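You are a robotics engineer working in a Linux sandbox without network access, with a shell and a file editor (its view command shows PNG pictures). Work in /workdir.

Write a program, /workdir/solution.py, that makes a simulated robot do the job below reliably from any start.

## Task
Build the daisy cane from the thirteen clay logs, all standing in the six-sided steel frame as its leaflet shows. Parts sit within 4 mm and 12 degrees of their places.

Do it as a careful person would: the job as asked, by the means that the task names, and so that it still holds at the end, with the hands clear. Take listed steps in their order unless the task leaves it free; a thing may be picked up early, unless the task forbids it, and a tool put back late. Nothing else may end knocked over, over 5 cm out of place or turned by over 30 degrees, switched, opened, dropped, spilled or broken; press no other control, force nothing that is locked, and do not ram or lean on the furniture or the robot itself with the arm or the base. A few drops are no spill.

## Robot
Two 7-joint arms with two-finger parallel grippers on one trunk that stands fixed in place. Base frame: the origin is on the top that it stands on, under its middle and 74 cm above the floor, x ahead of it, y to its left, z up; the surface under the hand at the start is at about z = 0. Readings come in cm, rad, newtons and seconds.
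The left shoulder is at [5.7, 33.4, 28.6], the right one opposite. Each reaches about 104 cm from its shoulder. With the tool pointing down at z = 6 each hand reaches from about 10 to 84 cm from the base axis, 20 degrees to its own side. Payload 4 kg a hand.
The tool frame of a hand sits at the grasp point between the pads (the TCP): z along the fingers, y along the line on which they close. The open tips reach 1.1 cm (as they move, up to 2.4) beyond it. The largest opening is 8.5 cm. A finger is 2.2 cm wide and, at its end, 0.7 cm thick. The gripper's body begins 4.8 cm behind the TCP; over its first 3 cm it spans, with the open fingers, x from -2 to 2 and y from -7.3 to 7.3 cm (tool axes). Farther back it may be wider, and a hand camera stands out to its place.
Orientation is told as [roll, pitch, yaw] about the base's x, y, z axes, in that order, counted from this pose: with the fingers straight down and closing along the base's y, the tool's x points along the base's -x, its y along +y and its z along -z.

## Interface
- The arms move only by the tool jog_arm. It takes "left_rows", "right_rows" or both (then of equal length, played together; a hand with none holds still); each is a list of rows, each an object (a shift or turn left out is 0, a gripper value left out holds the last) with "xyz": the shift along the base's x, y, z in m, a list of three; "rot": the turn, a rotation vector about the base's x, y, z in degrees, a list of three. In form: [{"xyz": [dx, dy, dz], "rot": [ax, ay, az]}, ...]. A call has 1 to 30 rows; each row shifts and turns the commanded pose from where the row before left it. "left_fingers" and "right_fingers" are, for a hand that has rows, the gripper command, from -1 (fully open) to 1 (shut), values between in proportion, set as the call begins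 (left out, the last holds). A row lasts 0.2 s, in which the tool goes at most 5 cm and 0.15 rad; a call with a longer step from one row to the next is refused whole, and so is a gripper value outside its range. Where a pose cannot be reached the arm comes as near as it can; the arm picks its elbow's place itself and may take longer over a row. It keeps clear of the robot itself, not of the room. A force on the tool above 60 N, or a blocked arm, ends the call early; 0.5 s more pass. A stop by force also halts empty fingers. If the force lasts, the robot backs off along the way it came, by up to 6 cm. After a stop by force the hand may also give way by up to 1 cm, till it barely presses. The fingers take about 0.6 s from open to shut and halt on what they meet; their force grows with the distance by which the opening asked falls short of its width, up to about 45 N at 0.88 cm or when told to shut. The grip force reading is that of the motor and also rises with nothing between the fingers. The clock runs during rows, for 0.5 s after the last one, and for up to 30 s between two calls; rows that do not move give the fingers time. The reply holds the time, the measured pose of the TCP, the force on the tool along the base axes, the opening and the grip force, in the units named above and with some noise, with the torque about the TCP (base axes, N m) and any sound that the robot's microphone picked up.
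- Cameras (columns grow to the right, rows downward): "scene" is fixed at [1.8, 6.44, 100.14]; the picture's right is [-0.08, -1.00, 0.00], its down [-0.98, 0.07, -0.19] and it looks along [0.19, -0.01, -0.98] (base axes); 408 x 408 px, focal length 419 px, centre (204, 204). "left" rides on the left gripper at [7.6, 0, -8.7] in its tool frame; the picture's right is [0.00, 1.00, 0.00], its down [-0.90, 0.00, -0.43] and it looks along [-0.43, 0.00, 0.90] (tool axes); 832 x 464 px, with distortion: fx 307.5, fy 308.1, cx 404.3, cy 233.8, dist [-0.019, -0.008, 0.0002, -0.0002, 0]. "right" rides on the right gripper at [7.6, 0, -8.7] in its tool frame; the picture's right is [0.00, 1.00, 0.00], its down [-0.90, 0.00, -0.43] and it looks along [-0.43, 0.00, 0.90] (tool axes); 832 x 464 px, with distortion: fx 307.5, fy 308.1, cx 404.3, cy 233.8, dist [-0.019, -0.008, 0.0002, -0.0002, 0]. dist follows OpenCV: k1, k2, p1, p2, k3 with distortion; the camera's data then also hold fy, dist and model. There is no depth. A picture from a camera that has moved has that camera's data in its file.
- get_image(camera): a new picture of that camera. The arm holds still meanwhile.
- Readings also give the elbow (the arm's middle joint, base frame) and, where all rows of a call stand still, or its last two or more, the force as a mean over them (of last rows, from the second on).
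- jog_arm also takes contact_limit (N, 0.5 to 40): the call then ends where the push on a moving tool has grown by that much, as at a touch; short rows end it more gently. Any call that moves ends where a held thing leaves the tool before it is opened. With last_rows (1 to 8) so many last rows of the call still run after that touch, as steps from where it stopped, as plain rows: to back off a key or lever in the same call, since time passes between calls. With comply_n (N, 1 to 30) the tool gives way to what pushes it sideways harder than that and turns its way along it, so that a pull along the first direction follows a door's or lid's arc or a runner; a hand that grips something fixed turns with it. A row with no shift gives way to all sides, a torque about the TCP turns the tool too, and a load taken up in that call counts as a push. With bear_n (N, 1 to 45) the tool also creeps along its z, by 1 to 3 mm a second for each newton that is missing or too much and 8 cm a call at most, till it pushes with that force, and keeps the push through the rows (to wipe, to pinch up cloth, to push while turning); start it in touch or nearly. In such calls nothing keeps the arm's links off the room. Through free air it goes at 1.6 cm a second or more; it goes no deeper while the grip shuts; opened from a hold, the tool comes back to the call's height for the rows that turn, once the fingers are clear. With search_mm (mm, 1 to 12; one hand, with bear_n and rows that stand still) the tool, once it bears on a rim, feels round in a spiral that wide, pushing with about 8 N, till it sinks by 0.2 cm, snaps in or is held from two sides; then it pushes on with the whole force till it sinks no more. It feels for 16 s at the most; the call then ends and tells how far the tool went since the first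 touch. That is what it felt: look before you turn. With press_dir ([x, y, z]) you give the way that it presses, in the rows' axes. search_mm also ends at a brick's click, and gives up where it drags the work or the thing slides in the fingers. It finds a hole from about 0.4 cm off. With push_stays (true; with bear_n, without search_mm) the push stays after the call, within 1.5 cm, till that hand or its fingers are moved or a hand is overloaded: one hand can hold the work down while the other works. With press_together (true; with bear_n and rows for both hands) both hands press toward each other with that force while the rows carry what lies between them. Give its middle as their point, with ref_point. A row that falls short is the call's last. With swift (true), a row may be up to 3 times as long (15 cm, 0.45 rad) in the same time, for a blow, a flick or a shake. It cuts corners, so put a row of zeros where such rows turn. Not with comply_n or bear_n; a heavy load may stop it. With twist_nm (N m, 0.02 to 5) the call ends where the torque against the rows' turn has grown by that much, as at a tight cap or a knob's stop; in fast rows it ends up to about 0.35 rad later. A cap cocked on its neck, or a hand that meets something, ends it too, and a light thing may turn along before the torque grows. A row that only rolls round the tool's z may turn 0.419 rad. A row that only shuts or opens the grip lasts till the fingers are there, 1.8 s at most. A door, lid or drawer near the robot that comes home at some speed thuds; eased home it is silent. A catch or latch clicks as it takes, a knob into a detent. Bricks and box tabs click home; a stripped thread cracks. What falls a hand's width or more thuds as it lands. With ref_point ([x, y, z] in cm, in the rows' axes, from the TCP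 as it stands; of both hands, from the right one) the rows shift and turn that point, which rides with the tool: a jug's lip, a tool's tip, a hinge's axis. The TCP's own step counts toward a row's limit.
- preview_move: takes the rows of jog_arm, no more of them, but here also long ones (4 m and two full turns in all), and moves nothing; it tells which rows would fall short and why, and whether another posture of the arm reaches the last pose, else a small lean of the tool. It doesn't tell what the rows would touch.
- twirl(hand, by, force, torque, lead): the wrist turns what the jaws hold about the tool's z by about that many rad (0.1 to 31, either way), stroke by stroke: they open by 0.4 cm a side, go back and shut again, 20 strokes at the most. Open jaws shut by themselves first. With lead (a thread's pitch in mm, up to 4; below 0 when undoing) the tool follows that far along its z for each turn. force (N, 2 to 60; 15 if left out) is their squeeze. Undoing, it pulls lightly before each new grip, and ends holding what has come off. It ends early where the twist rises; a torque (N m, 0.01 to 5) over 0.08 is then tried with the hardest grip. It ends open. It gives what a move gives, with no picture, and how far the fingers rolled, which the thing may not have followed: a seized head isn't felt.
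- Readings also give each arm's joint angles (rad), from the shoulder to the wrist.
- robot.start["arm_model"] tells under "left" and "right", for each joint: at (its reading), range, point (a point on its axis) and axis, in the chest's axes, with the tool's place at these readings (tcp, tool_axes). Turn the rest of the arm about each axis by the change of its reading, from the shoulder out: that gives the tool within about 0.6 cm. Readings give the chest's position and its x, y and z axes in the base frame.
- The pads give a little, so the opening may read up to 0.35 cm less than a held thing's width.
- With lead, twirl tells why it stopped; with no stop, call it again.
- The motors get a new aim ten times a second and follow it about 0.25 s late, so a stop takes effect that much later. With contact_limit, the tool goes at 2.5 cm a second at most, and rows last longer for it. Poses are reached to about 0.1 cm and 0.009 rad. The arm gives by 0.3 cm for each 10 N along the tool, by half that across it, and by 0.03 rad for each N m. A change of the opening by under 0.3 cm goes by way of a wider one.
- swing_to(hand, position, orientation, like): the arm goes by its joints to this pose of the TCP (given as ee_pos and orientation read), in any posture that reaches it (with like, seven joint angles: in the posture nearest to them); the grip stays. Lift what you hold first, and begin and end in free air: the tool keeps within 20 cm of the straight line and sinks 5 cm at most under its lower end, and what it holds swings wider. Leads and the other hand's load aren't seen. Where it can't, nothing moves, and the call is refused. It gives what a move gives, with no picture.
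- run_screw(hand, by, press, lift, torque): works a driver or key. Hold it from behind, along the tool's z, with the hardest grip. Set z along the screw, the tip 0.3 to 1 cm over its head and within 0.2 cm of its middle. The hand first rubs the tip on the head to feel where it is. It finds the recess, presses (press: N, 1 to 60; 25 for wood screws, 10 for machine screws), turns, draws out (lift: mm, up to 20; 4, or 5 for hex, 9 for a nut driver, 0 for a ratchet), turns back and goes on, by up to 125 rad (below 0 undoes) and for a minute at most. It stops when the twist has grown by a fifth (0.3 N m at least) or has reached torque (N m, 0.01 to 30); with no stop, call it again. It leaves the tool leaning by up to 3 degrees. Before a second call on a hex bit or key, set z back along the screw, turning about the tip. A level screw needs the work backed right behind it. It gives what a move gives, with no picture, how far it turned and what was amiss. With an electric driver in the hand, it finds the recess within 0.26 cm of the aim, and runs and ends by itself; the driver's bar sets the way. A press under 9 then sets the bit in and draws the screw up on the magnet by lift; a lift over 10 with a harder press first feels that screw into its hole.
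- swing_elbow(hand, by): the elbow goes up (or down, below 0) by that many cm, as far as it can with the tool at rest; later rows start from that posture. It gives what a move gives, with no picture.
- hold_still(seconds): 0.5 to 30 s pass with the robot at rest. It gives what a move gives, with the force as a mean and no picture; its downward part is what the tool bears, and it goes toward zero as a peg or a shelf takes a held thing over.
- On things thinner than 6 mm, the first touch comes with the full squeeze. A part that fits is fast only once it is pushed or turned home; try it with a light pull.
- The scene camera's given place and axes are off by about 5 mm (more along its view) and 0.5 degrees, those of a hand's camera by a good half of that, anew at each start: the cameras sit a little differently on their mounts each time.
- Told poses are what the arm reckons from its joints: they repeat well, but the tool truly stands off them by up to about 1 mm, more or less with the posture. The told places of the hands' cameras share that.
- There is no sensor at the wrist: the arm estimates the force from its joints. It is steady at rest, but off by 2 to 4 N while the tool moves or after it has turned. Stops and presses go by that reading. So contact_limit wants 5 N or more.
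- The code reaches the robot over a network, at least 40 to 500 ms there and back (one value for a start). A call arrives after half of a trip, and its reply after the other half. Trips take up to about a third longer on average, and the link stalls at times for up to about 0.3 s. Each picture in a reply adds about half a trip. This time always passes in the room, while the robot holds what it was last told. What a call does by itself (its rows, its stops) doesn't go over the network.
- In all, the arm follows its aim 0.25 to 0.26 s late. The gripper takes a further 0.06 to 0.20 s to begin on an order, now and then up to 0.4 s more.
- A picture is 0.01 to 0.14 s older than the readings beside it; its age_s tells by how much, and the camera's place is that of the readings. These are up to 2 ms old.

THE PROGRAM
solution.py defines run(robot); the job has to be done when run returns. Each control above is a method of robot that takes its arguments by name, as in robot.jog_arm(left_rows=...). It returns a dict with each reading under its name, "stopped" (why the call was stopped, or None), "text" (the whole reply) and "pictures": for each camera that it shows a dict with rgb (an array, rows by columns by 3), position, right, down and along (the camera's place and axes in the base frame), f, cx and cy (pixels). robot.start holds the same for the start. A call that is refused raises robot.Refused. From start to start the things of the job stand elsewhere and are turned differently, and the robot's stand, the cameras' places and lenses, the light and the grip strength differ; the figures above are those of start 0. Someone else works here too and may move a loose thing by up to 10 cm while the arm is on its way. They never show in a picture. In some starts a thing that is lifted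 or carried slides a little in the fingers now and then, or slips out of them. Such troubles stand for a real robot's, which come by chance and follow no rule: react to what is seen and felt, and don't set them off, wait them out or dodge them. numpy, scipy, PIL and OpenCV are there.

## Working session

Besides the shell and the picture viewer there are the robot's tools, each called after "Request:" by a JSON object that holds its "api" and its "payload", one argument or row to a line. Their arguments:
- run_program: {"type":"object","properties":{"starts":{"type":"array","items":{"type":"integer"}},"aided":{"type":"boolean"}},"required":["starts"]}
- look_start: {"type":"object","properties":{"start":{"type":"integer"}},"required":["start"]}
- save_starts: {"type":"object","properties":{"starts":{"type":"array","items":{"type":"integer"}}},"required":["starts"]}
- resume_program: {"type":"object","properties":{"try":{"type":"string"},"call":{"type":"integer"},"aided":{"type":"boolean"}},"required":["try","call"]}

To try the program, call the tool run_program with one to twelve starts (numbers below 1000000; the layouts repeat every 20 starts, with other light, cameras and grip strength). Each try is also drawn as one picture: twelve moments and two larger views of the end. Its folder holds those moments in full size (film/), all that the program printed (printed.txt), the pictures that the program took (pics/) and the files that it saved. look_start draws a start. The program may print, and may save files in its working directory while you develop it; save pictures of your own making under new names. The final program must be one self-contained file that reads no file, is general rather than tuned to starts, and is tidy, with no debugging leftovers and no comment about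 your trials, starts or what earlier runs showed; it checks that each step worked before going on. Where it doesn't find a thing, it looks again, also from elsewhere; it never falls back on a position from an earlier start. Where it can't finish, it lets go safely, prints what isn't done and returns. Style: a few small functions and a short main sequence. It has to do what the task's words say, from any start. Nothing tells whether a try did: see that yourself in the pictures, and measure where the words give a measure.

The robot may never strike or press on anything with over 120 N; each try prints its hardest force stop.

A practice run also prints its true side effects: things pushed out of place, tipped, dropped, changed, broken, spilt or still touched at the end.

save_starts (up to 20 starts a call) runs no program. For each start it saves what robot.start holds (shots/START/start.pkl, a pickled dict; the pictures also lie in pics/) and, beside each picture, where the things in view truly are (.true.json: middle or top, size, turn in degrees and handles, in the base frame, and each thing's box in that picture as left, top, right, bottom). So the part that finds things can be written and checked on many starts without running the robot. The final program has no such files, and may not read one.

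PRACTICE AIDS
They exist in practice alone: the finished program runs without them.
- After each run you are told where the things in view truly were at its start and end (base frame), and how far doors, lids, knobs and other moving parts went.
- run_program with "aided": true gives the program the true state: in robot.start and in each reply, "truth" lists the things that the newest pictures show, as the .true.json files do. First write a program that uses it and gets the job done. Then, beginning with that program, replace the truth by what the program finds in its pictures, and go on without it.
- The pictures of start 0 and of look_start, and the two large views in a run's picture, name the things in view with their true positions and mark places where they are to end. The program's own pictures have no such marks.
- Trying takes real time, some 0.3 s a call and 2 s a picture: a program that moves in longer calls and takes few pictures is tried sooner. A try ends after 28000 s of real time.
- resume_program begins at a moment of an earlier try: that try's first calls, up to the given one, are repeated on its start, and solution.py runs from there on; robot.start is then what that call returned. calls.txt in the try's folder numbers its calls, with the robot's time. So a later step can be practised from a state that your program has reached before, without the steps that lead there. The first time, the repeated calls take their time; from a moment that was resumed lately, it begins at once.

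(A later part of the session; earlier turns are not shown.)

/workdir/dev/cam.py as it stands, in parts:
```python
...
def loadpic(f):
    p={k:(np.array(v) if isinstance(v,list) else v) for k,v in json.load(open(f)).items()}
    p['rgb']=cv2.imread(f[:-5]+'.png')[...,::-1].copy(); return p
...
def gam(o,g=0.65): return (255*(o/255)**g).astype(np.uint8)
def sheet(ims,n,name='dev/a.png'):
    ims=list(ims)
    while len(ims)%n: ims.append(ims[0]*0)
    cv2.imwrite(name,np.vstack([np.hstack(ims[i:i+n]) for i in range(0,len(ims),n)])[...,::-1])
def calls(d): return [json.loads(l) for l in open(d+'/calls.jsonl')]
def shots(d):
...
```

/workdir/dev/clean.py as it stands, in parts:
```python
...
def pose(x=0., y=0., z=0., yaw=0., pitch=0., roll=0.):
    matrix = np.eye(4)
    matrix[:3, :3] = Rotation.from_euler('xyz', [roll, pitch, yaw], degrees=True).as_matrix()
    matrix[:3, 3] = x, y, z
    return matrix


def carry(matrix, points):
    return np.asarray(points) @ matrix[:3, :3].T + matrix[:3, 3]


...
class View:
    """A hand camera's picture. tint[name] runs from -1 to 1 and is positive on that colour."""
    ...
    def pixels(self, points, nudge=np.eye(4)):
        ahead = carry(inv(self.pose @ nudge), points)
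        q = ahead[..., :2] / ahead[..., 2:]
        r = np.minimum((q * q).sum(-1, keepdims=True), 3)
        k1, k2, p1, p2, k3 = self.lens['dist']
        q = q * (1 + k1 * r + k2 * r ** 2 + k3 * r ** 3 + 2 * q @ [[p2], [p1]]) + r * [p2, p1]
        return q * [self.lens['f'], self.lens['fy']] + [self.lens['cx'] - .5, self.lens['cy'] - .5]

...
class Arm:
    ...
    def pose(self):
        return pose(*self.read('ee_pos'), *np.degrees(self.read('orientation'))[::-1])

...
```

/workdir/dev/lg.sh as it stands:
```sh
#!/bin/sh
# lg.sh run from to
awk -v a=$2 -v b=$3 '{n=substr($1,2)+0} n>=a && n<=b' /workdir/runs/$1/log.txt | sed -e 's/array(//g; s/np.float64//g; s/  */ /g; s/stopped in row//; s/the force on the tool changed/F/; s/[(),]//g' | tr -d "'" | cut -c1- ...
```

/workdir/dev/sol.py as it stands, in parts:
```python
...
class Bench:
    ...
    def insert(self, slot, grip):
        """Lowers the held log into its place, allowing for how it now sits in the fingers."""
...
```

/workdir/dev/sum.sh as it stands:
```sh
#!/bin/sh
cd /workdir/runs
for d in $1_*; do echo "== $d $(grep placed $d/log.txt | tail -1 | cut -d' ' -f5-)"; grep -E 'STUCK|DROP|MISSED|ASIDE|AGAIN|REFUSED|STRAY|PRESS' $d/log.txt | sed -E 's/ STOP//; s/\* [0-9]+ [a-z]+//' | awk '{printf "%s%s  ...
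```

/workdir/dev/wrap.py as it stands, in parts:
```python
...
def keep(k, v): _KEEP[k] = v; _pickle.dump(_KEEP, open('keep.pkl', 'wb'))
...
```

Request:
{"api": "run_program", "payload": {
  "starts": [2,3,5,6,10,13,14,15,17,19],
  "aided": true
}}

```text
start 2: the program ran to its end; ended at 1142 s after 461 calls; force stops 0; side effects: none; picture: runs/013_start2/film.png
truly, at the start (base frame, cm): black filler log middle [37.6, 19.3, 1.8], turned 31.0 degrees; black filler log middle [11.5, 16.9, 1.8], turned 115.0 degrees; black filler log middle [40.5, 27.4, 1.8], turned -13.0 degrees; black filler log middle [40.0, -8.3, 1.8], turned -160.0 degrees; black filler log middle [43.5, 18.3, 1.8], turned 167.0 degrees; black filler log middle [46.2, 13.7, 1.8], turned -141.0 degrees; white petal log middle [24.1, 27.8, 1.8], turned 133.0 degrees; pink petal log middle [36.1, 30.8, 1.8], turned 109.0 degrees; white petal log middle [30.5, -9.0, 1.8], turned 152.0 degrees; pink petal log middle [36.0, -3.5, 1.8], turned -107.0 degrees; white petal log middle [47.8, -9.5, 1.8], turned -25.0 degrees; pink petal log middle [17.5, 8.9, 1.8], turned -72.0 degrees; round yellow log middle [41.2, 1.0, 1.8], turned -169.0 degrees; sign post middle [42.0, 56.3, 11.2], turned -90.0 degrees; cane leaflet middle [62.4, 10.0, 13.3], turned -90.0 degrees; slotted rail middle [35.5, 40.5, 1.0], turned 0.0 degrees
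truly, at the end (base frame, cm): black filler log middle [36.1, 11.8, 2.7], turned 31.0 degrees; black filler log middle [33.0, 13.4, 2.7], turned 89.0 degrees; black filler log middle [30.0, 8.2, 2.7], turned 29.0 degrees; black filler log middle [29.9, 11.8, 2.7], turned -30.0 degrees; black filler log middle [36.1, 8.2, 2.7], turned -29.0 degrees; black filler log middle [33.0, 6.5, 2.7], turned 91.0 degrees; white petal log middle [34.2, 7.9, 2.7], turned -59.0 degrees; pink petal log middle [31.9, 12.0, 2.7], turned 119.0 degrees; white petal log middle [34.3, 12.1, 2.7], turned 60.0 degrees; pink petal log middle [35.3, 9.9, 2.7], turned 0.0 degrees; white petal log middle [30.6, 10.0, 2.7], turned -180.0 degrees; pink petal log middle [31.8, 7.9, 2.7], turned -117.0 degrees; round yellow log middle [33.0, 9.8, 2.7], turned -174.0 degrees
The cane is built.
{}

start 3: the program ran to its end; ended at 1073 s after 466 calls; force stops 0; side effects: none; picture: runs/013_start3/film.png
truly, at the start (base frame, cm): black filler log middle [14.3, -6.1, 1.8], turned -77.0 degrees; black filler log middle [28.2, 23.6, 1.8], turned -101.0 degrees; black filler log middle [23.5, -23.6, 1.8], turned -84.0 degrees; black filler log middle [45.4, -10.5, 1.8], turned -148.0 degrees; black filler log middle [22.0, 2.1, 1.8], turned -35.0 degrees; black filler log middle [24.1, 8.7, 1.8], turned 149.0 degrees; white petal log middle [44.3, 20.4, 1.8], turned -125.0 degrees; pink petal log middle [36.6, 22.4, 1.8], turned 104.0 degrees; white petal log middle [33.9, -10.0, 1.8], turned -153.0 degrees; pink petal log middle [32.8, 11.5, 1.8], turned 180.0 degrees; white petal log middle [18.4, 26.4, 1.8], turned 173.0 degrees; pink petal log middle [21.9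, -34.2, 1.8], turned 174.0 degrees; round yellow log middle [41.7, 5.2, 1.8], turned -85.0 degrees; sign post middle [42.0, 46.3, 11.2], turned -90.0 degrees; cane leaflet middle [62.4, 0.0, 13.3], turned -90.0 degrees; sign post middle [42.0, 50.7, 11.2], turned -90.0 degrees
truly, at the end (base frame, cm): black filler log middle [30.0, -1.7, 2.7], turned 29.0 degrees; black filler log middle [30.0, 1.7, 2.7], turned -28.0 degrees; black filler log middle [33.0, 3.5, 2.7], turned -91.0 degrees; black filler log middle [33.0, -3.5, 2.7], turned 91.0 degrees; black filler log middle [36.1, 1.7, 2.7], turned -150.0 degrees; black filler log middle [36.0, -1.8, 2.7], turned -32.0 degrees; white petal log middle [34.2, -2.1, 2.7], turned -60.0 degrees; pink petal log middle [35.3, -0.1, 2.7], turned -3.0 degrees; white petal log middle [34.2, 2.1, 2.7], turned 61.0 degrees; pink petal log middle [31.9, -2.0, 2.7], turned -118.0 degrees; white petal log middle [30.6, 0.0, 2.7], turned -179.0 degrees; pink petal log middle [31.9, 2.2, 2.7], turned 121.0 degrees; round yellow log middle [33.0, 0.0, 2.7], turned -77.0 degrees
The cane is built.
{}

start 5: the program ran to its end; ended at 726 s after 278 calls; force stops 0; side effects: none; picture: runs/013_start5/film.png
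truly, at the start (base frame, cm): black filler log middle [4.2, 24.3, 1.8], turned 113.0 degrees; black filler log middle [15.7, 15.7, 1.8], turned 34.0 degrees; black filler log middle [38.2, 30.0, 1.8], turned -156.0 degrees; black filler log middle [12.9, -6.7, 1.8], turned -60.0 degrees; black filler log middle [39.0, 20.9, 1.8], turned -27.0 degrees; black filler log middle [41.0, 41.1, 1.8], turned 54.0 degrees; white petal log middle [33.9, 29.6, 1.8], turned -174.0 degrees; pink petal log middle [27.3, -15.4, 1.8], turned -41.0 degrees; white petal log middle [29.8, -8.7, 1.8], turned -99.0 degrees; pink petal log middle [10.7, 19.9, 1.8], turned -70.0 degrees; white petal log middle [10.8, 14.0, 1.8], turned -91.0 degrees; pink petal log middle [33.7, -1.7, 1.8], turned 13.0 degrees; round yellow log middle [39.8, -0.3, 1.8], turned 77.0 degrees; sign post middle [37.0, 61.3, 11.2], turned -90.0 degrees; sign post middle [37.0, 65.7, 11.2], turned -90.0 degrees; cane leaflet middle [55.8, 13.9, 13.3], turned -88.0 degrees
truly, at the end (base frame, cm): black filler log middle [24.9, 16.8, 2.7], turned 150.0 degrees; black filler log middle [28.0, 11.5, 2.7], turned 90.0 degrees; black filler log middle [31.0, 13.2, 2.7], turned 150.0 degrees; black filler log middle [41.0, 41.1, 1.8], turned 54.0 degrees; white petal log middle [33.9, 29.6, 1.8], turned -174.0 degrees; pink petal log middle [27.3, -15.4, 1.8], turned -41.0 degrees; white petal log middle [29.8, -8.7, 1.8], turned -99.0 degrees; pink petal log middle [10.7, 19.9, 1.8], turned -70.0 degrees; white petal log middle [10.8, 14.0, 1.8], turned -91.0 degrees; pink petal log middle [33.7, -1.7, 1.8], turned 13.0 degrees; round yellow log middle [39.8, -0.3, 1.8], turned 77.0 degrees
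Stopped: no black log was found.
Not in place: black log at 90 degrees, white log at 60 degrees, white log at -60 degrees, white log at 180 degrees, pink log at 0 degrees, pink log at 120 degrees, pink log at -120 degrees, yellow log at 0 degrees
{'REFUSED': 7, 'ASIDE': 4}

start 6: the program ran to its end; ended at 1061 s after 458 calls; force stops 0; side effects: none; picture: runs/013_start6/film.png
truly, at the start (base frame, cm): black filler log middle [19.1, -5.8, 1.8], turned 123.0 degrees; black filler log middle [30.1, -10.0, 1.8], turned 22.0 degrees; black filler log middle [37.4, 27.0, 1.8], turned 27.0 degrees; black filler log middle [40.5, -8.7, 1.8], turned -5.0 degrees; black filler log middle [11.2, -10.7, 1.8], turned -38.0 degrees; black filler log middle [37.0, 8.7, 1.8], turned 116.0 degrees; white petal log middle [31.1, 18.3, 1.8], turned 111.0 degrees; pink petal log middle [37.2, 3.2, 1.8], turned -104.0 degrees; white petal log middle [42.3, 7.3, 1.8], turned -143.0 degrees; pink petal log middle [28.3, -31.3, 1.8], turned -31.0 degrees; white petal log middle [17.4, 12.7, 1.8], turned 83.0 degrees; pink petal log middle [26.9, -25.0, 1.8], turned 37.0 degrees; round yellow log middle [28.5, -14.3, 1.8], turned 166.0 degrees; cane leaflet middle [55.9, -3.9, 13.3], turned -89.0 degrees; steel cane frame middle [28.0, 5.0, 1.1], turned -90.0 degrees; slotted rail middle [30.5, 35.5, 1.0], turned 0.0 degrees
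truly, at the end (base frame, cm): black filler log middle [31.0, 3.2, 2.7], turned -30.0 degrees; black filler log middle [28.0, 1.4, 2.7], turned -91.0 degrees; black filler log middle [28.0, 8.5, 2.7], turned 89.0 degrees; black filler log middle [24.9, 3.3, 2.7], turned -152.0 degrees; black filler log middle [25.0, 6.8, 2.7], turned -31.0 degrees; black filler log middle [31.1, 6.8, 2.7], turned 31.0 degrees; white petal log middle [29.2, 2.9, 2.7], turned -61.0 degrees; pink petal log middle [26.9, 7.1, 2.7], turned 119.0 degrees; white petal log middle [25.6, 5.1, 2.7], turned -179.0 degrees; pink petal log middle [26.7, 3.0, 2.7], turned -120.0 degrees; white petal log middle [29.2, 7.1, 2.7], turned 61.0 degrees; pink petal log middle [30.3, 5.0, 2.7], turned 2.0 degrees; round yellow log middle [28.0, 5.1, 2.7], turned 166.0 degrees
The cane is built.
{}

start 10: the program ran to its end; ended at 959 s after 360 calls; force stops 0; side effects: none; picture: runs/013_start10/film.png
truly, at the start (base frame, cm): black filler log middle [43.0, 15.5, 1.8], turned -61.0 degrees; black filler log middle [32.1, 7.7, 1.8], turned -12.0 degrees; black filler log middle [37.2, 7.8, 1.8], turned 106.0 degrees; black filler log middle [20.8, -21.4, 1.8], turned -178.0 degrees; black filler log middle [48.6, 16.9, 1.8], turned 19.0 degrees; black filler log middle [21.3, -7.6, 1.8], turned 129.0 degrees; white petal log middle [16.3, -3.0, 1.8], turned 90.0 degrees; pink petal log middle [32.4, -36.8, 1.8], turned 115.0 degrees; white petal log middle [48.2, -12.5, 1.8], turned -120.0 degrees; pink petal log middle [45.6, -2.4, 1.8], turned -138.0 degrees; white petal log middle [25.0, -14.3, 1.8], turned 18.0 degrees; pink petal log middle [33.7, -15.5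, 1.8], turned 166.0 degrees; round yellow log middle [11.9, -24.3, 1.8], turned 119.0 degrees; cane leaflet middle [62.4, -5.0, 13.3], turned -90.0 degrees; slotted rail middle [35.5, 25.5, 1.0], turned 0.0 degrees; sign post middle [42.0, 41.3, 11.2], turned -90.0 degrees
truly, at the end (base frame, cm): black filler log middle [31.3, -5.3, 1.6], turned 34.0 degrees; black filler log middle [36.0, -6.8, 2.7], turned 150.0 degrees; black filler log middle [33.0, -8.5, 2.7], turned -90.0 degrees; black filler log middle [29.9, -6.8, 2.7], turned 29.0 degrees; black filler log middle [33.7, -2.3, 2.8], turned 97.0 degrees; black filler log middle [36.1, -3.2, 2.7], turned 30.0 degrees; white petal log middle [16.3, -3.0, 1.8], turned 90.0 degrees; pink petal log middle [32.4, -36.8, 1.8], turned 115.0 degrees; white petal log middle [48.2, -12.5, 1.8], turned -120.0 degrees; pink petal log middle [33.7, -15.5, 1.8], turned 166.0 degrees; round yellow log middle [11.9, -24.3, 1.8], turned 119.0 degrees
Stopped: no black log was found.
Not in place: black log at 150 degrees, black log at 90 degrees, white log at 60 degrees, white log at -60 degrees, white log at 180 degrees, pink log at 0 degrees, pink log at 120 degrees, pink log at -120 degrees, yellow log at 0 degrees
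{'DROP': 1, 'MISSED': 2, 'ASIDE': 16, 'REFUSED': 15}

start 13: the program ran to its end; ended at 1081 s after 485 calls; force stops 0; side effects: none; picture: runs/013_start13/film.png
truly, at the start (base frame, cm): black filler log middle [7.4, 21.6, 1.8], turned 160.0 degrees; black filler log middle [20.6, -13.2, 1.8], turned -156.0 degrees; black filler log middle [15.1, -4.4, 1.8], turned 35.0 degrees; black filler log middle [25.6, -14.2, 1.8], turned 26.0 degrees; black filler log middle [35.7, -18.5, 1.8], turned 131.0 degrees; black filler log middle [13.4, 15.8, 1.8], turned -40.0 degrees; white petal log middle [38.2, 26.4, 1.8], turned -149.0 degrees; pink petal log middle [23.4, -19.5, 1.8], turned 169.0 degrees; white petal log middle [38.2, 10.8, 1.8], turned 175.0 degrees; pink petal log middle [31.9, 20.1, 1.8], turned -121.0 degrees; white petal log middle [20.8, 15.1, 1.8], turned -109.0 degrees; pink petal log middle [18.1, 5.6, 1.8], turned 116.0 degrees; round yellow log middle [41.1, -3.9, 1.8], turned -135.0 degrees; sign post middle [37.0, 51.3, 11.2], turned -90.0 degrees; sign post middle [37.0, 55.7, 11.2], turned -90.0 degrees; cane leaflet middle [56.9, 0.3, 13.3], turned -89.0 degrees
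truly, at the end (base frame, cm): black filler log middle [27.9, 8.5, 2.7], turned 91.0 degrees; black filler log middle [25.0, 3.3, 2.7], turned 29.0 degrees; black filler log middle [31.0, 6.7, 2.7], turned 30.0 degrees; black filler log middle [28.0, 1.6, 2.7], turned -90.0 degrees; black filler log middle [24.9, 6.7, 2.7], turned 150.0 degrees; black filler log middle [31.0, 3.4, 2.7], turned 150.0 degrees; white petal log middle [25.6, 5.0, 2.7], turned -180.0 degrees; pink petal log middle [26.8, 3.0, 2.7], turned -120.0 degrees; white petal log middle [29.2, 7.1, 2.7], turned 60.0 degrees; pink petal log middle [26.7, 7.0, 2.7], turned 120.0 degrees; white petal log middle [29.3, 2.9, 2.7], turned -60.0 degrees; pink petal log middle [30.3, 5.0, 2.7], turned 1.0 degrees; round yellow log middle [28.0, 5.0, 2.7], turned -136.0 degrees
The cane is built.
{'STUCK': 2}

start 14: the program ran to its end; ended at 1142 s after 488 calls; force stops 0; side effects: none; picture: runs/013_start14/film.png
truly, at the start (base frame, cm): black filler log middle [44.3, 3.7, 1.8], turned 162.0 degrees; black filler log middle [35.3, -33.6, 1.8], turned -119.0 degrees; black filler log middle [43.3, -37.1, 1.8], turned -54.0 degrees; black filler log middle [46.0, -18.9, 1.8], turned -73.0 degrees; black filler log middle [43.4, -49.4, 1.8], turned 17.0 degrees; black filler log middle [24.2, -21.9, 1.8], turned -152.0 degrees; white petal log middle [30.2, 10.3, 1.8], turned 139.0 degrees; pink petal log middle [27.0, -37.4, 1.8], turned -152.0 degrees; white petal log middle [41.7, -2.2, 1.8], turned -44.0 degrees; pink petal log middle [44.0, -9.8, 1.8], turned 139.0 degrees; white petal log middle [28.6, -27.0, 1.8], turned 126.0 degrees; pink petal log middle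 [40.5, -26.2, 1.8], turned 131.0 degrees; round yellow log middle [24.4, -11.4, 1.8], turned 18.0 degrees; cane leaflet middle [62.5, -13.3, 13.3], turned -90.0 degrees; sign post middle [42.0, 31.3, 11.2], turned -90.0 degrees; slotted rail middle [35.5, 15.5, 1.0], turned 0.0 degrees
truly, at the end (base frame, cm): black filler log middle [33.0, -18.4, 2.7], turned -90.0 degrees; black filler log middle [36.0, -16.6, 2.7], turned 150.0 degrees; black filler log middle [30.0, -16.7, 2.7], turned 28.0 degrees; black filler log middle [32.9, -11.5, 2.7], turned -90.0 degrees; black filler log middle [30.0, -13.2, 2.7], turned 153.0 degrees; black filler log middle [36.0, -13.2, 2.7], turned -146.0 degrees; white petal log middle [30.7, -14.9, 2.7], turned -178.0 degrees; pink petal log middle [35.3, -15.0, 2.7], turned 2.0 degrees; white petal log middle [34.2, -17.1, 2.7], turned -59.0 degrees; pink petal log middle [31.8, -17.0, 2.7], turned -118.0 degrees; white petal log middle [34.1, -12.9, 2.7], turned 60.0 degrees; pink petal log middle [31.8, -12.9, 2.7], turned 123.0 degrees; round yellow log middle [33.0, -15.0, 2.7], turned 11.0 degrees
The cane is built.
{'ASIDE': 1}

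start 15: the program ran to its end; ended at 1069 s after 479 calls; force stops 0; side effects: none; picture: runs/013_start15/film.png
truly, at the start (base frame, cm): black filler log middle [29.9, 33.3, 1.8], turned -36.0 degrees; black filler log middle [28.2, -1.4, 1.8], turned 4.0 degrees; black filler log middle [47.4, 12.5, 1.8], turned 98.0 degrees; black filler log middle [32.2, 0.0, 1.8], turned -46.0 degrees; black filler log middle [13.0, 3.0, 1.8], turned 68.0 degrees; black filler log middle [45.2, 23.3, 1.8], turned -56.0 degrees; white petal log middle [30.9, 27.6, 1.8], turned -29.0 degrees; pink petal log middle [32.5, -6.2, 1.8], turned -88.0 degrees; white petal log middle [16.3, 28.0, 1.8], turned -70.0 degrees; pink petal log middle [48.3, -7.3, 1.8], turned 18.0 degrees; white petal log middle [17.8, 14.0, 1.8], turned -148.0 degrees; pink petal log middle [23.0, -4.1, 1.8], turned -179.0 degrees; round yellow log middle [43.2, 13.7, 1.8], turned -99.0 degrees; sign post middle [42.0, 56.3, 11.2], turned -90.0 degrees; sign post middle [42.0, 60.7, 11.2], turned -90.0 degrees; steel cane frame middle [33.0, 10.0, 1.1], turned -90.0 degrees
truly, at the end (base frame, cm): black filler log middle [33.0, 13.5, 2.7], turned -89.0 degrees; black filler log middle [36.1, 8.2, 2.7], turned -30.0 degrees; black filler log middle [32.9, 6.5, 2.7], turned -89.0 degrees; black filler log middle [36.0, 11.7, 2.7], turned -151.0 degrees; black filler log middle [29.9, 11.7, 2.7], turned 151.0 degrees; black filler log middle [30.0, 8.3, 2.7], turned 32.0 degrees; white petal log middle [34.3, 7.9, 2.7], turned -58.0 degrees; pink petal log middle [35.4, 10.0, 2.7], turned 1.0 degrees; white petal log middle [30.6, 10.0, 2.7], turned -179.0 degrees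; pink petal log middle [31.8, 8.0, 2.7], turned -122.0 degrees; white petal log middle [34.2, 12.2, 2.7], turned 61.0 degrees; pink petal log middle [31.8, 12.0, 2.7], turned 122.0 degrees; round yellow log middle [33.1, 10.1, 2.7], turned -101.0 degrees
The cane is built.
{'ASIDE': 1}

start 17: the program ran to its end; ended at 1099 s after 450 calls; force stops 0; side effects: none; picture: runs/013_start17/film.png
truly, at the start (base frame, cm): black filler log middle [18.1, 17.2, 1.8], turned -6.0 degrees; black filler log middle [34.9, 22.0, 1.8], turned -19.0 degrees; black filler log middle [19.4, 3.6, 1.8], turned 135.0 degrees; black filler log middle [44.5, -7.9, 1.8], turned -28.0 degrees; black filler log middle [42.3, 5.7, 1.8], turned -44.0 degrees; black filler log middle [13.1, 11.2, 1.8], turned -82.0 degrees; white petal log middle [25.2, 9.8, 1.8], turned -31.0 degrees; pink petal log middle [18.0, -17.1, 1.8], turned 53.0 degrees; white petal log middle [44.6, 12.2, 1.8], turned 53.0 degrees; pink petal log middle [28.8, -14.1, 1.8], turned 5.0 degrees; white petal log middle [14.2, 0.5, 1.8], turned -44.0 degrees; pink petal log middle [36.8, -14.3, 1.8], turned -135.0 degrees; round yellow log middle [9.5, 6.6, 1.8], turned 66.0 degrees; cane leaflet middle [57.4, 0.0, 13.3], turned -90.0 degrees; sign post middle [37.0, 46.3, 11.2], turned -90.0 degrees; slotted rail middle [30.5, 30.5, 1.0], turned 0.0 degrees
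truly, at the end (base frame, cm): black filler log middle [24.9, 1.8, 2.7], turned 149.0 degrees; black filler log middle [28.0, 3.5, 2.7], turned -90.0 degrees; black filler log middle [31.1, 1.8, 2.7], turned 30.0 degrees; black filler log middle [27.9, -3.5, 2.7], turned 91.0 degrees; black filler log middle [31.0, -1.8, 2.7], turned 149.0 degrees; black filler log middle [25.1, -1.7, 2.7], turned 30.0 degrees; white petal log middle [29.3, 2.0, 2.7], turned 61.0 degrees; pink petal log middle [26.7, 2.1, 2.7], turned 118.0 degrees; white petal log middle [25.6, 0.1, 2.7], turned 180.0 degrees; pink petal log middle [26.9, -2.0, 2.7], turned -112.0 degrees; white petal log middle [29.3, -2.1, 2.7], turned -62.0 degrees; pink petal log middle [30.5, -0.1, 2.7], turned 1.0 degrees; round yellow log middle [28.0, 0.0, 2.7], turned 62.0 degrees
The cane is built.
{}

start 19: the program ran to its end; ended at 1220 s after 476 calls; force stops 0; side effects: none; picture: runs/013_start19/film.png
truly, at the start (base frame, cm): black filler log middle [45.5, 9.7, 1.8], turned -17.0 degrees; black filler log middle [13.2, -2.2, 1.8], turned -51.0 degrees; black filler log middle [20.7, -12.6, 1.8], turned -175.0 degrees; black filler log middle [37.1, -9.5, 1.8], turned -61.0 degrees; black filler log middle [43.3, 5.1, 1.8], turned -90.0 degrees; black filler log middle [48.2, 21.2, 1.8], turned 125.0 degrees; white petal log middle [28.9, -5.4, 1.8], turned -53.0 degrees; pink petal log middle [37.3, -28.0, 1.8], turned 113.0 degrees; white petal log middle [31.4, 15.6, 1.8], turned -36.0 degrees; pink petal log middle [30.7, -18.4, 1.8], turned -52.0 degrees; white petal log middle [19.4, 17.5, 1.8], turned 36.0 degrees; pink petal log middle [43.3, -2.1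, 1.8], turned -131.0 degrees; round yellow log middle [29.8, -10.9, 1.8], turned 149.0 degrees; cane leaflet middle [62.6, 2.3, 13.3], turned -88.0 degrees; steel cane frame middle [33.0, 5.0, 1.1], turned -90.0 degrees; slotted rail middle [35.5, 35.5, 1.0], turned 0.0 degrees
truly, at the end (base frame, cm): black filler log middle [36.0, 3.2, 2.7], turned 150.0 degrees; black filler log middle [29.9, 3.2, 2.7], turned 29.0 degrees; black filler log middle [30.0, 6.7, 2.7], turned -30.0 degrees; black filler log middle [33.0, 1.5, 2.7], turned 88.0 degrees; black filler log middle [36.0, 6.8, 2.7], turned -150.0 degrees; black filler log middle [33.0, 8.5, 2.7], turned 90.0 degrees; white petal log middle [34.3, 2.9, 2.7], turned -60.0 degrees; pink petal log middle [31.7, 3.0, 2.7], turned -119.0 degrees; white petal log middle [34.3, 7.0, 2.7], turned 62.0 degrees; pink petal log middle [35.4, 5.0, 2.7], turned 1.0 degrees; white petal log middle [30.6, 5.1, 2.7], turned -178.0 degrees; pink petal log middle [31.8, 7.2, 2.7], turned 120.0 degrees; round yellow log middle [32.9, 5.0, 2.7], turned 146.0 degrees
The cane is built.
{'STUCK': 1}
```

```bash
cd /workdir; dev/sum.sh 013
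```

```text
== 013_start10 0.1/0.1 0.2/0.2 0.2/0.1 0.1/0.1 -/2.8
DROP[249] MISSED[249] ASIDE[271] REFUSED[271] ASIDE[271] REFUSED[271] ASIDE[271] REFUSED[271] ASIDE[271] REFUSED[271] ASIDE[271] REFUSED[271] ASIDE[271] REFUSED[271] ASIDE[271] REFUSED[271] ASIDE[271] REFUSED[271] ASIDE[271] REFUSED[271] ASIDE[271] REFUSED[271] ASIDE[271] REFUSED[271] ASIDE[271] REFUSED[271] ASIDE[271] REFUSED[271] ASIDE[271] REFUSED[271] ASIDE[271] REFUSED[271] ASIDE[271] MISSED[
== 013_start13 0.4/0.3 0.6/0.5 0.6/0.4 0.5/0.3 0.5/0.2 0.2/0.3 0.1/0.0 0.1/0.2 0.1/0.0 0.2/0.3 0.2/0.3 0.2/0.2 0.2/0.3
STUCK[164] STUCK[268] 
== 013_start14 0.3/0.3 0.7/0.5 0.2/0.4 0.2/0.3 0.5/0.2 0.3/0.3 0.4/0.3 0.2/0.1 0.1/0.4 0.3/0.3 0.2/0.3 0.2/0.2 0.2/0.1
ASIDE[342] 
== 013_start15 0.3/0.3 0.2/0.1 0.2/0.3 0.2/0.3 0.3/0.2 0.1/0.1 0.2/0.3 0.1/0.2 0.2/0.1 0.1/0.1 0.2/0.2 0.3/0.2 0.3/0.4
ASIDE[213] 
== 013_start17 0.3/0.1 0.2/0.2 0.1/0.3 0.7/0.5 0.1/0.1 0.1/0.1 0.5/0.3 0.3/0.2 0.3/0.3 0.4/0.3 0.2/0.2 0.7/0.7 0.4/0.2
== 013_start19 0.2/0.2 0.3/0.2 0.4/0.2 0.1/0.1 0.2/0.3 0.2/0.1 0.3/0.3 0.1/0.2 0.3/0.3 0.1/0.1 0.2/0.3 0.4/0.3 0.2/0.3
STUCK[100] 
== 013_start2 0.3/0.1 0.3/0.1 0.6/0.1 0.2/0.2 0.1/0.1 0.5/0.4 0.3/0.2 0.0/0.1 0.2/0.0 0.3/0.4 0.2/0.3 0.2/0.2 0.2/0.5
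== 013_start3 0.3/0.2 0.1/0.2 0.3/0.1 0.1/0.3 0.2/0.3 0.1/0.1 0.1/0.1 0.1/0.0 0.1/0.1 0.3/0.4 0.4/0.4 0.2/0.3 0.2/0.2
== 013_start5 0.1/0.2 0.1/0.2 0.1/0.1 0.3/0.4 0.0/0.1
REFUSED[175] ASIDE[182] REFUSED[182] ASIDE[182] REFUSED[182] ASIDE[182] REFUSED[199] REFUSED[199] REFUSED[199] REFUSED[199] ASIDE[206] 
== 013_start6 0.4/0.1 0.5/0.2 0.2/0.1 0.2/0.2 0.2/0.2 0.5/0.1 0.2/0.1 0.1/0.1 0.4/0.3 0.3/0.3 0.1/0.3 0.3/0.3 0.3/0.3
```

```bash
cd /workdir && dev/lg.sh 013_start5 165 280; echo; dev/lg.sh 013_start10 200 370 | awk '/REFUSED/{r++; if(r>3) next} /ASIDE/{a++; if(a>4&&a<16) next} {print}'; grep REFUSED runs/013_start*/log.txt | sed 's/.*} //' | sort | uniq -c; dev/lg.sh 013_start13 158 174 | grep -v fit;  dev/lg.sh 013_start13 262 275| grep -v fit; dev/lg.sh 013_start19 94 106| grep -v fit
```

```text
[166] placed 0.1/0.2 0.1/0.2 0.2/0.1 0.5/0.4
[166] * 4 black 
[172] fit recognise 0.98 1.0 [ 0.05 -0.  0. ] 0 0
[172] PICK black [ 4.2 24.3 1.8] [113 0 0]
[172] way right False 7.8 [143 -30 0] 2.23
[175] REFUSED swing_to [reach_over pick fill] {position: [5.2 23.57 12.18] orientation: [0.0 -0.52 2.49]} it found no way there; nothing moved
[175] way right False 7.1 [ 53 -15 0] 1.45
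[179] fit pick 0.79 0.99 [-0.  0.15 0. ] 1 0
[181] grip 489.0 [-0.08 -0.03 -2.72] tilt 0 w 1.48 17.7
[182] lift 490.6 [-0.05 0.07 -2.72] tilt 0 w 1.48 18.8
[182] ASIDE [14.9 26. 1.8] -0.0 [110 -15 0]
[182] REFUSED swing_to [stand_aside fill] {position: [15.15 25.43 12.42] orientation: [0.0 -0.26 1.92]} it found no way there; nothing moved
[182] ASIDE [14.9 26. 1.8] 0.0 [140 -15 0]
[182] REFUSED swing_to [stand_aside fill] {position: [15.42 25.61 12.42] orientation: [0.0 -0.26 2.44]} it found no way there; nothing moved
[182] ASIDE [14.9 26. 1.8] 0.1 [ 80 -15 0]
[184] aside 500.0 [-0.03 0.03 -2.72] tilt 0 w 1.48 18.2
[193] placed 0.1/0.2 0.1/0.2 0.1/0.1 0.3/0.4
[193] * 4 black 
[199] fit recognise 0.95 0.81 [-0.05 0.07 0. ] 1 0
[199] PICK black [14.8 26.2 1.8] [142 0 0]
[199] way right True -0.6 [82 0 0] 1.45
[199] REFUSED swing_to [reach_over pick fill] {position: [14.85 26.17 12.5] orientation: [0.0 0.0 1.43]} it found no way there; nothing moved
[199] way right True -0.5 [-158 0 0] 1.45
[199] REFUSED swing_to [reach_over pick fill] {position: [14.85 26.17 12.5] orientation: [0.0 0.0 -2.76]} it found no way there; nothing moved
[199] way right True -0.4 [-98 0 0] 1.45
[199] REFUSED swing_to [reach_over pick fill] {position: [14.85 26.17 12.5] orientation: [0.0 0.0 -1.71]} it found no way there; nothing moved
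[199] way right True -0.4 [22 0 0] 1.45
[199] REFUSED swing_to [reach_over pick fill] {position: [14.85 26.17 12.5] orientation: [0.0 0.0 0.38]} it found no way there; nothing moved
[199] way right False 5.2 [ 82 -15 0] 1.45
[203] fit pick 0.94 0.86 [-0.03 0.11 0. ] 1 0
[205] grip 568.4 [-0.25 0.15 -2.6 ] tilt 0 w 1.48 16.2
[206] lift 570.0 [-0.32 0.12 -2.63] tilt 0 w 1.48 16.4
[206] ASIDE [22.5 24.6 1.8] -0.3 [ 90 -15 0]
[208] aside 578.0 [-0.18 0.07 -2.62] tilt 0 w 1.48 16.0
[217] placed 0.1/0.2 0.1/0.2 0.1/0.1 0.3/0.4
[217] * 4 black 
[223] fit recognise 0.9 0.78 [-0.05 0.07 0. ] 0 0
[223] PICK black [22.4 24.6 1.8] [151 0 0]
[223] way right True -0.6 [91 0 0] 1.45
[228] fit pick 0.92 0.84 [-0.07 0.06 0. ] -1 0
[230] grip 631.4 [-0.03 0.11 -2.7 ] tilt 0 w 1.48 16.9
[231] lift 633.0 [-0.11 0.07 -2.75] tilt 0 w 1.48 16.3
[235] fit insert 0.59 0.96 [ 0.01 0.16 -0.11] -1 0
[235] over 636.5 [-0.13 0.1  -2.7 ] tilt 0 w 1.48 16.5 est [ 0.04 0.09 -2.81] [ 1.8 -0. ]
[237] down 641.7 [-0.14 0.08 -2.68] tilt 2 w 1.48 16.2
[246] placed 0.1/0.2 0.1/0.2 0.1/0.1 0.3/0.4 0.0/0.1
[246] * 5 black 
[271] cpu 15

[202] fit recognise 0.51 0.09 [-10.27 8.58 -1.07] 71 0
[211] fit recognise 0.98 0.72 [-0.04 -0.05 0. ] 0 0
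[211] PICK black [48.6 16.8 1.8] [19 0 0]
[211] way left True 0.1 [79 0 0] 1.45
[215] fit pick 0.96 0.71 [-0.03 -0.03 0. ] 0 0
[217] grip 614.3 [-0.  -0.04 -2.7 ] tilt 0 w 1.43 11.7
[218] lift 616.1 [-0.02 -0.09 -2.66] tilt 0 w 1.43 12.3
[222] fit insert 0.57 0.98 [-0.02 -0.03 -0.01] 1 0
[222] over 624.7 [-0.05 -0.01 -2.72] tilt 0 w 1.43 12.5 est [-0.04 0.02 -2.73] [ 3.9 -0.1]
[227] down 634.4 [-0.04 -0.01 -2.66] tilt 4 w 1.43 12.4
[236] placed 0.1/0.1 0.1/0.2 0.3/0.1 0.2/0.2 0.1/0.2 0.2/0.3
[236] * 6 white 
[242] fit recognise 0.92 0.81 [-0.01 0.07 0. ] 1 0
[242] PICK white [ 25. -14.2 1.8] [19 0 0]
[242] way left True -0.8 [-71 0 0] 2.76
[246] fit pick 0.9 0.79 [-0.04 0.04 0. ] 0 0
[248] grip 686.8 [ 0.03 -0.  -2.94] tilt 0 w 2.76 10.5
[249] STOP DROP jog_arm [rise pick fill]  5 left hand: the held thing left the tool; None [25.01 -14.22 12.28]
[249] short [0.01 0.03 0.11]
[249] lift 689.0 [ -5.51 -2.61 -11.29] tilt 90 w 2.23 0.0
[249] MISSED True
[258] placed 0.1/0.1 0.1/0.2 0.2/0.1 0.1/0.2 0.1/0.2 0.2/0.3
[258] * 6 white 
[264] fit recognise 0.96 1.0 [-0.04 -0.01 0.01] 0 90
[264] PICK white [20.8 -9.8 1. ] [164 30 90]
[264] way left False 13.8 [-106 -30 0] 2.71
[268] fit pick 0.83 0.81 [-0.04 0.03 0.01] 0 90
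[270] grip 744.0 [-0.11 0.04 -2.05] tilt 90 w 2.73 10.0
[271] lift 745.9 [-0.06 0.03 -2.02] tilt 90 w 2.73 9.7
[271] ASIDE [19.9 6. 1.8] 1.3 [20 60 0]
[271] REFUSED swing_to [stand_aside fill] {position: [21.61 6.63 10.7] orientation: [-0.0 1.05 0.35]} it found no way there; nothing moved
[271] ASIDE [30.5 8.8 1.8] 1.5 [-140 60 0]
[271] REFUSED swing_to [stand_aside fill] {position: [29.14 7.63 10.7] orientation: [0.0 1.05 -2.44]} it found no way there; nothing moved
[271] ASIDE [22.2 4. 1.8] 1.6 [20 60 0]
[271] REFUSED swing_to [stand_aside fill] {position: [23.91 4.71 10.7] orientation: [-0.0 1.05 0.35]} it found no way there; nothing moved
[271] ASIDE [22.2 4. 1.8] 1.7 [50 60 0]
[271] ASIDE [24.4 9.8 1.8] 3.3 [ 0 60 0]
[273] aside 772.5 [-0.12 -0.09 -2.04] tilt 1 w 2.73 10.1
[282] placed 0.1/0.1 0.1/0.2 0.2/0.1 0.1/0.1 1.0/2.8
[282] * 4 black 
[288] fit recognise 0.51 0.08 [ 4.72 27.78 -2.07] -7 22
[297] fit recognise 0.57 0.83 [ 3.73 27.26 -1. ] -42 22
[297] PICK black [37.4 25. 1.8] [55 0 0]
[297] way left True 0.6 [115 0 0] 1.45
[304] fit pick 0.32 0.34 [ 3.75 27.06 -1. ] -40 22
[308] MISSED True
[317] placed 0.1/0.1 0.2/0.2 0.2/0.1 0.1/0.1 -/2.8
[317] * 4 black 
[323] fit recognise 0.51 0.06 [ 4.49 27.76 -2.07] -7 22
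[332] fit recognise 0.56 0.02 [ 2.63 27.76 -2.07] -7 22
[335] fit recognise 0.49 0.08 [ 5.39 32.67 -2.07] -7 22
[345] cpu 20
     22 it found no way there; nothing moved
[159] over 431.7 [-0.21 -0.04 -2.67] tilt 2 w 1.44 13.7 est [-0.06 0. -2.88] [-0.7 -0. ]
[164] STOP jog_arm [lower insert fill]  15 left hand: F None [25.0 3.33 6.44]
[164] short [ 0.06 -0. 0.82]
[164] STUCK
[170] over 444.4 [-0.15 -0.06 -2.67] tilt 1 w 1.44 14.0 est [-0.08 -0. -2.85] [-0.6 0. ]
[172] down 449.8 [-0.19 0.  -2.76] tilt 1 w 1.44 14.0
[263] over 639.3 [ 0.1  0.  -2.89] tilt 4 w 2.76 11.4 est [ 0.2 -0.1 -2.95] [1. 0.2]
[268] STOP jog_arm [lower insert fill]  14 right hand: the force on the tool change None [29.0 7.34 6.81]
[268] short [-0.09 -0.06 1.04]
[268] STUCK
[274] over 651.8 [ 0.09 -0.01 -2.85] tilt 4 w 2.76 12.1 est [ 0.22 -0.1 -2.98] [0.9 0.3]
[94] lift 290.6 [ 0.04 0.05 -2.73] tilt 0 w 1.48 13.6
[98] over 303.6 [ 0.08 -0.07 -2.73] tilt 0 w 1.48 14.0 est [ 0.14 0. -2.94] [-0.1 -0.1]
[100] STOP jog_arm [lower insert fill]  15 left hand: F None [36.03 3.13 6.51]
[100] short [-0.02 0.04 0.87]
[100] STUCK
[106] over 316.7 [-0.01 -0.01 -2.8 ] tilt 0 w 1.48 13.7 est [ 0.13 0.01 -2.99] [ 0.3 -0.1]
```

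```bash
cd /workdir && cat > dev/pv.py <<'EOF'
"pv.py run:n[:x0,y0,x1,y1,zoom] ... -> dev/a.png ; shows the pictures taken at (or next after) these calls"
import sys; sys.path.insert(0,'/workdir/dev')
from cam import *
cols=int(sys.argv[1]); crop=[float(v) for v in sys.argv[2].split(',')]; ims=[]
for a in sys.argv[3:]:
    d,ns=a.split(':'); S=shots('/workdir/runs/'+d)
    for n in ns.split(','):
        if '-' in n: lo,hi=map(int,n.split('-')); L=[s for s in S if lo<=s['n']<=hi]
        else: L=[s for s in S if s['n']>=int(n)][:1]
        for s in L:
            im=gam(loadpic(s['file'])['rgb'])
            if len(crop)>1: x0,y0,x1,y1=map(int,crop[:4]); im=im[y0:y1,x0:x1]
            im=cv2.resize(im,None,fx=crop[-1],fy=crop[-1],interpolation=cv2.INTER_CUBIC if crop[-1]>1 else cv2.INTER_AREA)
            cv2.putText(im,f"{s['n']} {s['tag']}",(3,14),0,.45,(255,0,0),1); ims.append(im)
sheet(ims,cols,'/workdir/dev/a.png')
EOF
python3 dev/pv.py 3 .6 013_start5:235-262 013_start10:232-246
```

```text
(no output)
```

View /workdir/dev/a.png

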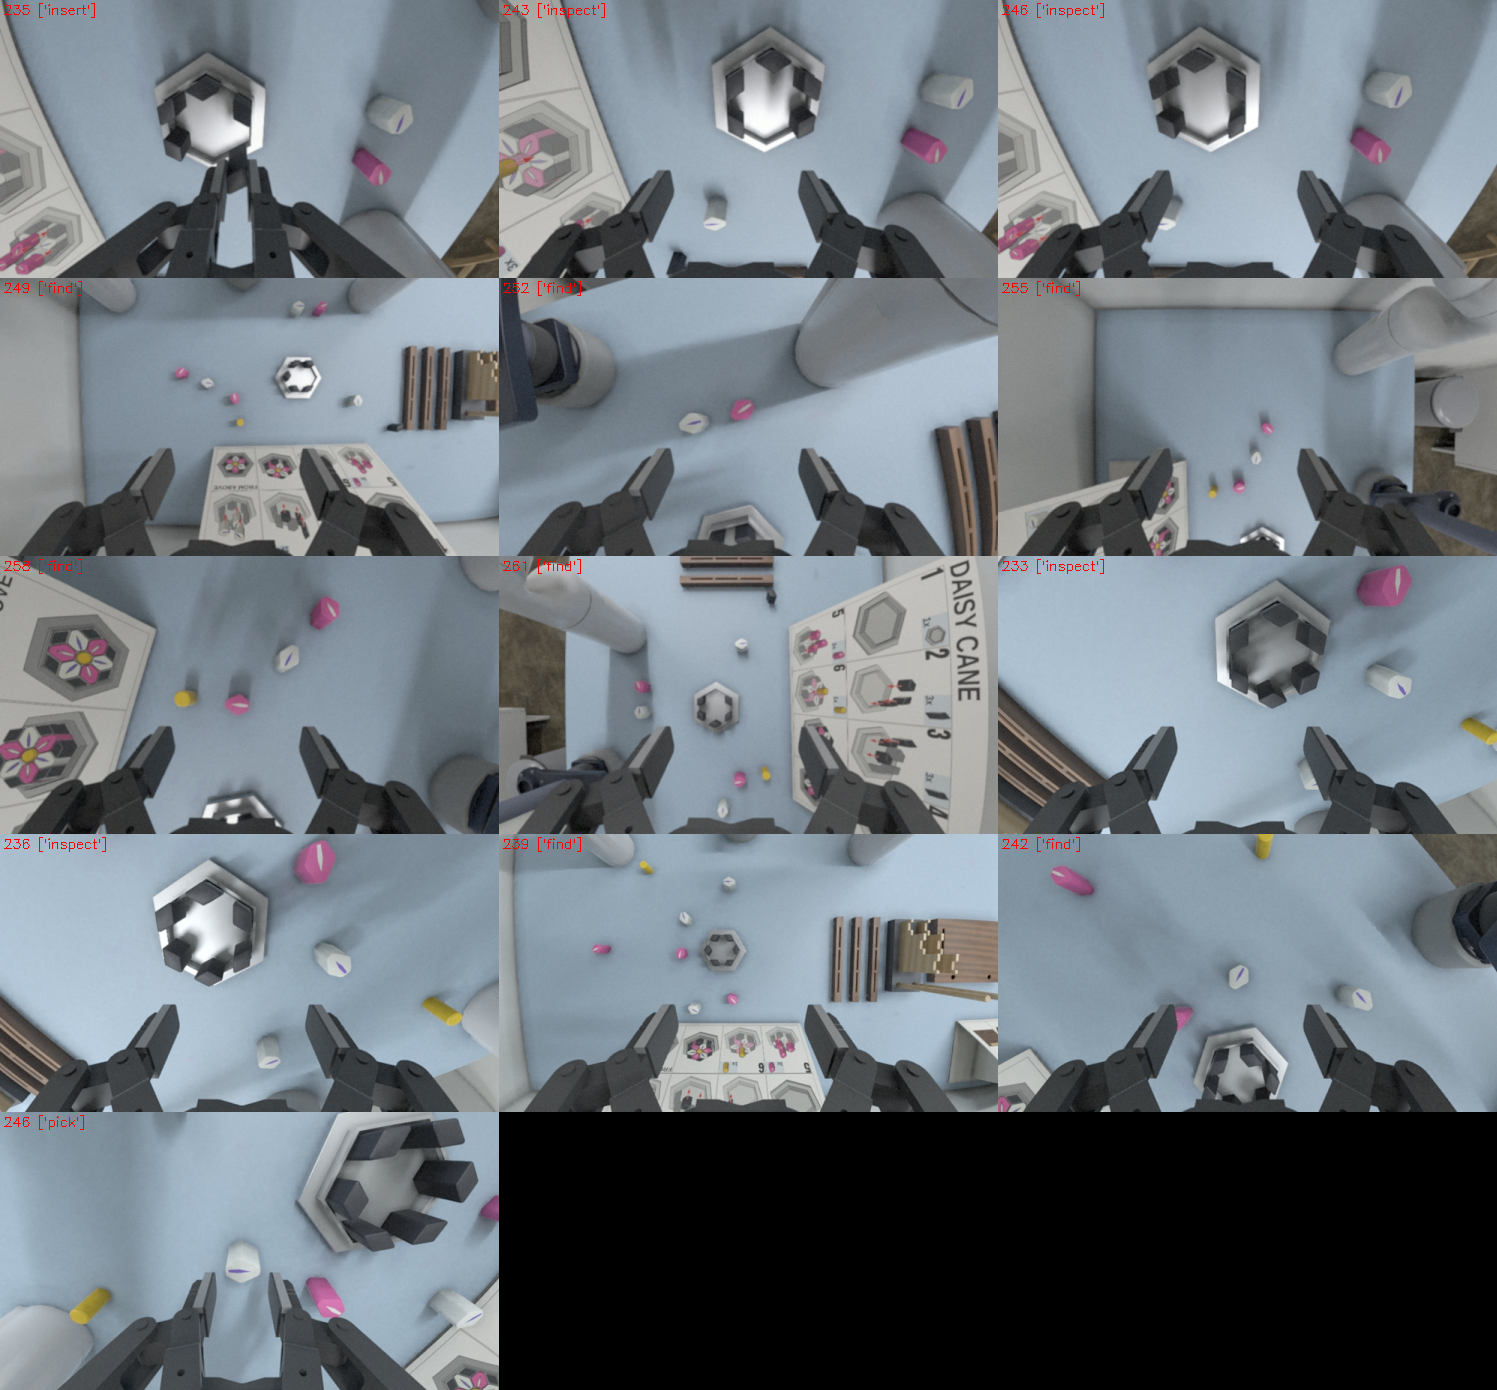

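```bash
cd /workdir && cat > dev/kin.py <<'EOF'
import sys; sys.path.insert(0,'/workdir/dev')
from cam import *
from clean import *
np.set_printoptions(precision=2,suppress=True,linewidth=170)
ST=pickle.load(open('/workdir/shots/0/start.pkl','rb'))
def fk(side,q):
    m=ST['arm_model'][side]; T=np.eye(4)
    for a,p,ax,v in zip(m['at'],m['point'],m['axis'],q):
        R=np.eye(4); R[:3,:3]=Rotation.from_rotvec(np.array(ax)*(v-a)).as_matrix(); T=T@pose(*p)@R@pose(*-np.array(p))
    H=np.eye(4); H[:3,:3]=np.array(m['tool_axes']).T*[-1,1,-1]; H[:3,3]=m['tcp']
    return pose(0,0,28.57)@T@H
EOF
OMP_NUM_THREADS=1 python3 - <<'EOF'
import sys; sys.path.insert(0,'/workdir/dev')
from kin import *
C=calls('runs/013_start10'); q0=None
for c in C[263:282]:
    b=[(t['centre'],t['tilt']) for t in c['truth'] or [] if 'black' in t['name'] and t['tilt']>3]
    q=c['state'].get('joint angles'); msg=''
    if q and q0 and c['call']=='swing_to':
        P=np.array([fk('left',np.array(q0)*(1-t)+np.array(q)*t)[:3,3] for t in np.linspace(0,1,21)]); msg=P[P[:,2].argmin()]
    if q: q0=q
    print(c['n'],c['call'],c['state'].get('ee_pos'),np.array(q or []),b,msg)
ims=[]
for run,n in (('013_start5',249),('013_start5',261),('013_start10',297)):
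    s=[s for s in shots('runs/'+run) if s['n']==n][0]; f,m=pickle.load(open(f'runs/{run}/keep.pkl','rb'))[s['side']]
    v=View(loadpic(s['file']),m); c=v.pixels(np.array([41,41,1.8] if n<290 else [37.4,25,1.8])).astype(int)
    r,g,b=cv2.split(v.rgb); warm=(r-b)/(r+b)
    for im in (gam(v.lens['rgb']),np.uint8(127+127*v.tint['black']),np.uint8(np.clip(warm*500,0,255))):
        im=cv2.getRectSubPix(im,(130,90),tuple(map(float,c))); im=im if im.ndim==3 else cv2.merge([im]*3)
        ims.append(cv2.resize(im,None,fx=3,fy=3,interpolation=0))
sheet(ims,3)
import collections
for d in sorted(glob.glob('runs/013_*')):
    K=pickle.load(open(d+'/keep.pkl','rb')); A=[];B=[]
    for s in [s for s in shots(d) if s['tag']==['find']][:8]:
        f,m=K[s['side']]; v=View(loadpic(s['file']),m); r,g,b=cv2.split(v.rgb); warm=(r-b)/(r+b); M=np.zeros(warm.shape,np.uint8)
        for t in s['truth']:
            if 'black' in t['name'] and t['centre'][2]<2: cv2.fillConvexPoly(M,cv2.convexHull(np.int32(v.pixels(carry(pose(*t['centre'],t['yaw']),.8*BLACK.body)))),1)
        cv2.fillConvexPoly(M,cv2.convexHull(np.int32(v.pixels(f[:3,3]+[2.5,30.5,1]+np.array(list(product((-8,8),(-.7,.7),(-.8,1))))))),2)
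        A+=list(warm[M==1]); B+=list(warm[(M==2)&(v.tint['black']>0)&(np.arange(464)[:,None]<290)])
    print(d[-7:],np.percentile(A,[5,50,95,99]),np.percentile(B,[5,25,50,95]))
EOF
```

```text
264 get_image None [] [] 
265 swing_to [20.99, -8.98, 10.81] [ 0.49  0.58 -0.62  2.19 -0.54  0.13 -1.74] [] 
266 jog_arm [21.04, -8.99, 5.53] [ 0.47  0.76 -0.67  2.22 -0.53 -0.05 -1.68] [] 
267 jog_arm [21.04, -8.99, 5.52] [ 0.47  0.76 -0.67  2.22 -0.53 -0.06 -1.68] [] 
268 get_image None [] [] 
269 jog_arm [21.0, -8.91, 2.81] [ 0.46  0.86 -0.68  2.23 -0.5  -0.15 -1.66] [] 
270 jog_arm [21.02, -8.9, 2.83] [ 0.46  0.85 -0.69  2.23 -0.5  -0.15 -1.66] [] 
271 jog_arm [21.04, -8.87, 10.38] [ 0.48  0.59 -0.63  2.2  -0.57  0.12 -1.7 ] [] 
272 swing_to [26.26, 9.8, 10.69] [ 0.04  1.15 -0.76  1.55  0.04  1.49  2.37] [] [19.48 -7.39  9.73]
273 jog_arm [26.23, 9.79, 2.71] [ 0.07  1.29 -0.69  1.51  0.1   1.4   2.42] [] 
274 jog_arm [26.23, 9.79, 2.72] [ 0.07  1.29 -0.69  1.52  0.1   1.4   2.42] [] 
275 jog_arm [26.29, 9.87, 5.61] [ 0.06  1.24 -0.71  1.54  0.08  1.43  2.4 ] [] 
276 jog_arm [26.24, 9.83, 9.62] [ 0.04  1.16 -0.75  1.55  0.05  1.48  2.38] [] 
277 swing_to [36.53, -7.97, 10.55] [ 0.93  0.69  0.    1.56 -0.    0.9   2.22] [([31.3, -5.3, 1.6], 90), ([33.7, -2.3, 2.8], 22)] [30.26  3.04  4.89]
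278 jog_arm [36.52, -7.96, 10.52] [ 0.93  0.69  0.    1.56 -0.    0.9   2.22] [([31.3, -5.3, 1.6], 90), ([33.7, -2.3, 2.8], 22)] 
279 get_image None [] [([31.3, -5.3, 1.6], 90), ([33.7, -2.3, 2.8], 22)] 
280 swing_to [36.54, -2.0, 10.48] [ 0.86  0.6   0.01  1.74 -0.02  0.81  2.31] [([31.3, -5.3, 1.6], 90), ([33.7, -2.3, 2.8], 22)] [36.49 -1.95 10.45]
281 jog_arm [36.54, -2.0, 10.47] [ 0.86  0.6   0.02  1.73 -0.02  0.81  2.31] [([31.3, -5.3, 1.6], 90), ([33.7, -2.3, 2.8], 22)] 
282 get_image None [] [([31.3, -5.3, 1.6], 90), ([33.7, -2.3, 2.8], 22)] 
start10 [-0.06  0.05  0.11  0.12] [0.14 0.22 0.25 0.37]
start13 [-0.05  0.02  0.1   0.12] [0.13 0.24 0.28 0.4 ]
start14 [-0.04  0.04  0.12  0.14] [0.13 0.22 0.28 0.47]
start15 [-0.04  0.06  0.12  0.13] [0.2  0.24 0.27 0.4 ]
start17 [-0.04  0.05  0.12  0.13] [0.13 0.24 0.27 0.42]
start19 [-0.02  0.07  0.15  0.16] [0.24 0.28 0.31 0.4 ]
_start2 [-0.03  0.08  0.15  0.19] [0.21 0.25 0.29 0.45]
_start3 [-0.03  0.03  0.1   0.11] [0.21 0.27 0.3  0.45]
_start5 [-0.06  0.02  0.11  0.12] [0.17 0.23 0.26 0.4 ]
_start6 [-0.06  0.04  0.13  0.14] [0.17 0.22 0.26 0.36]
```

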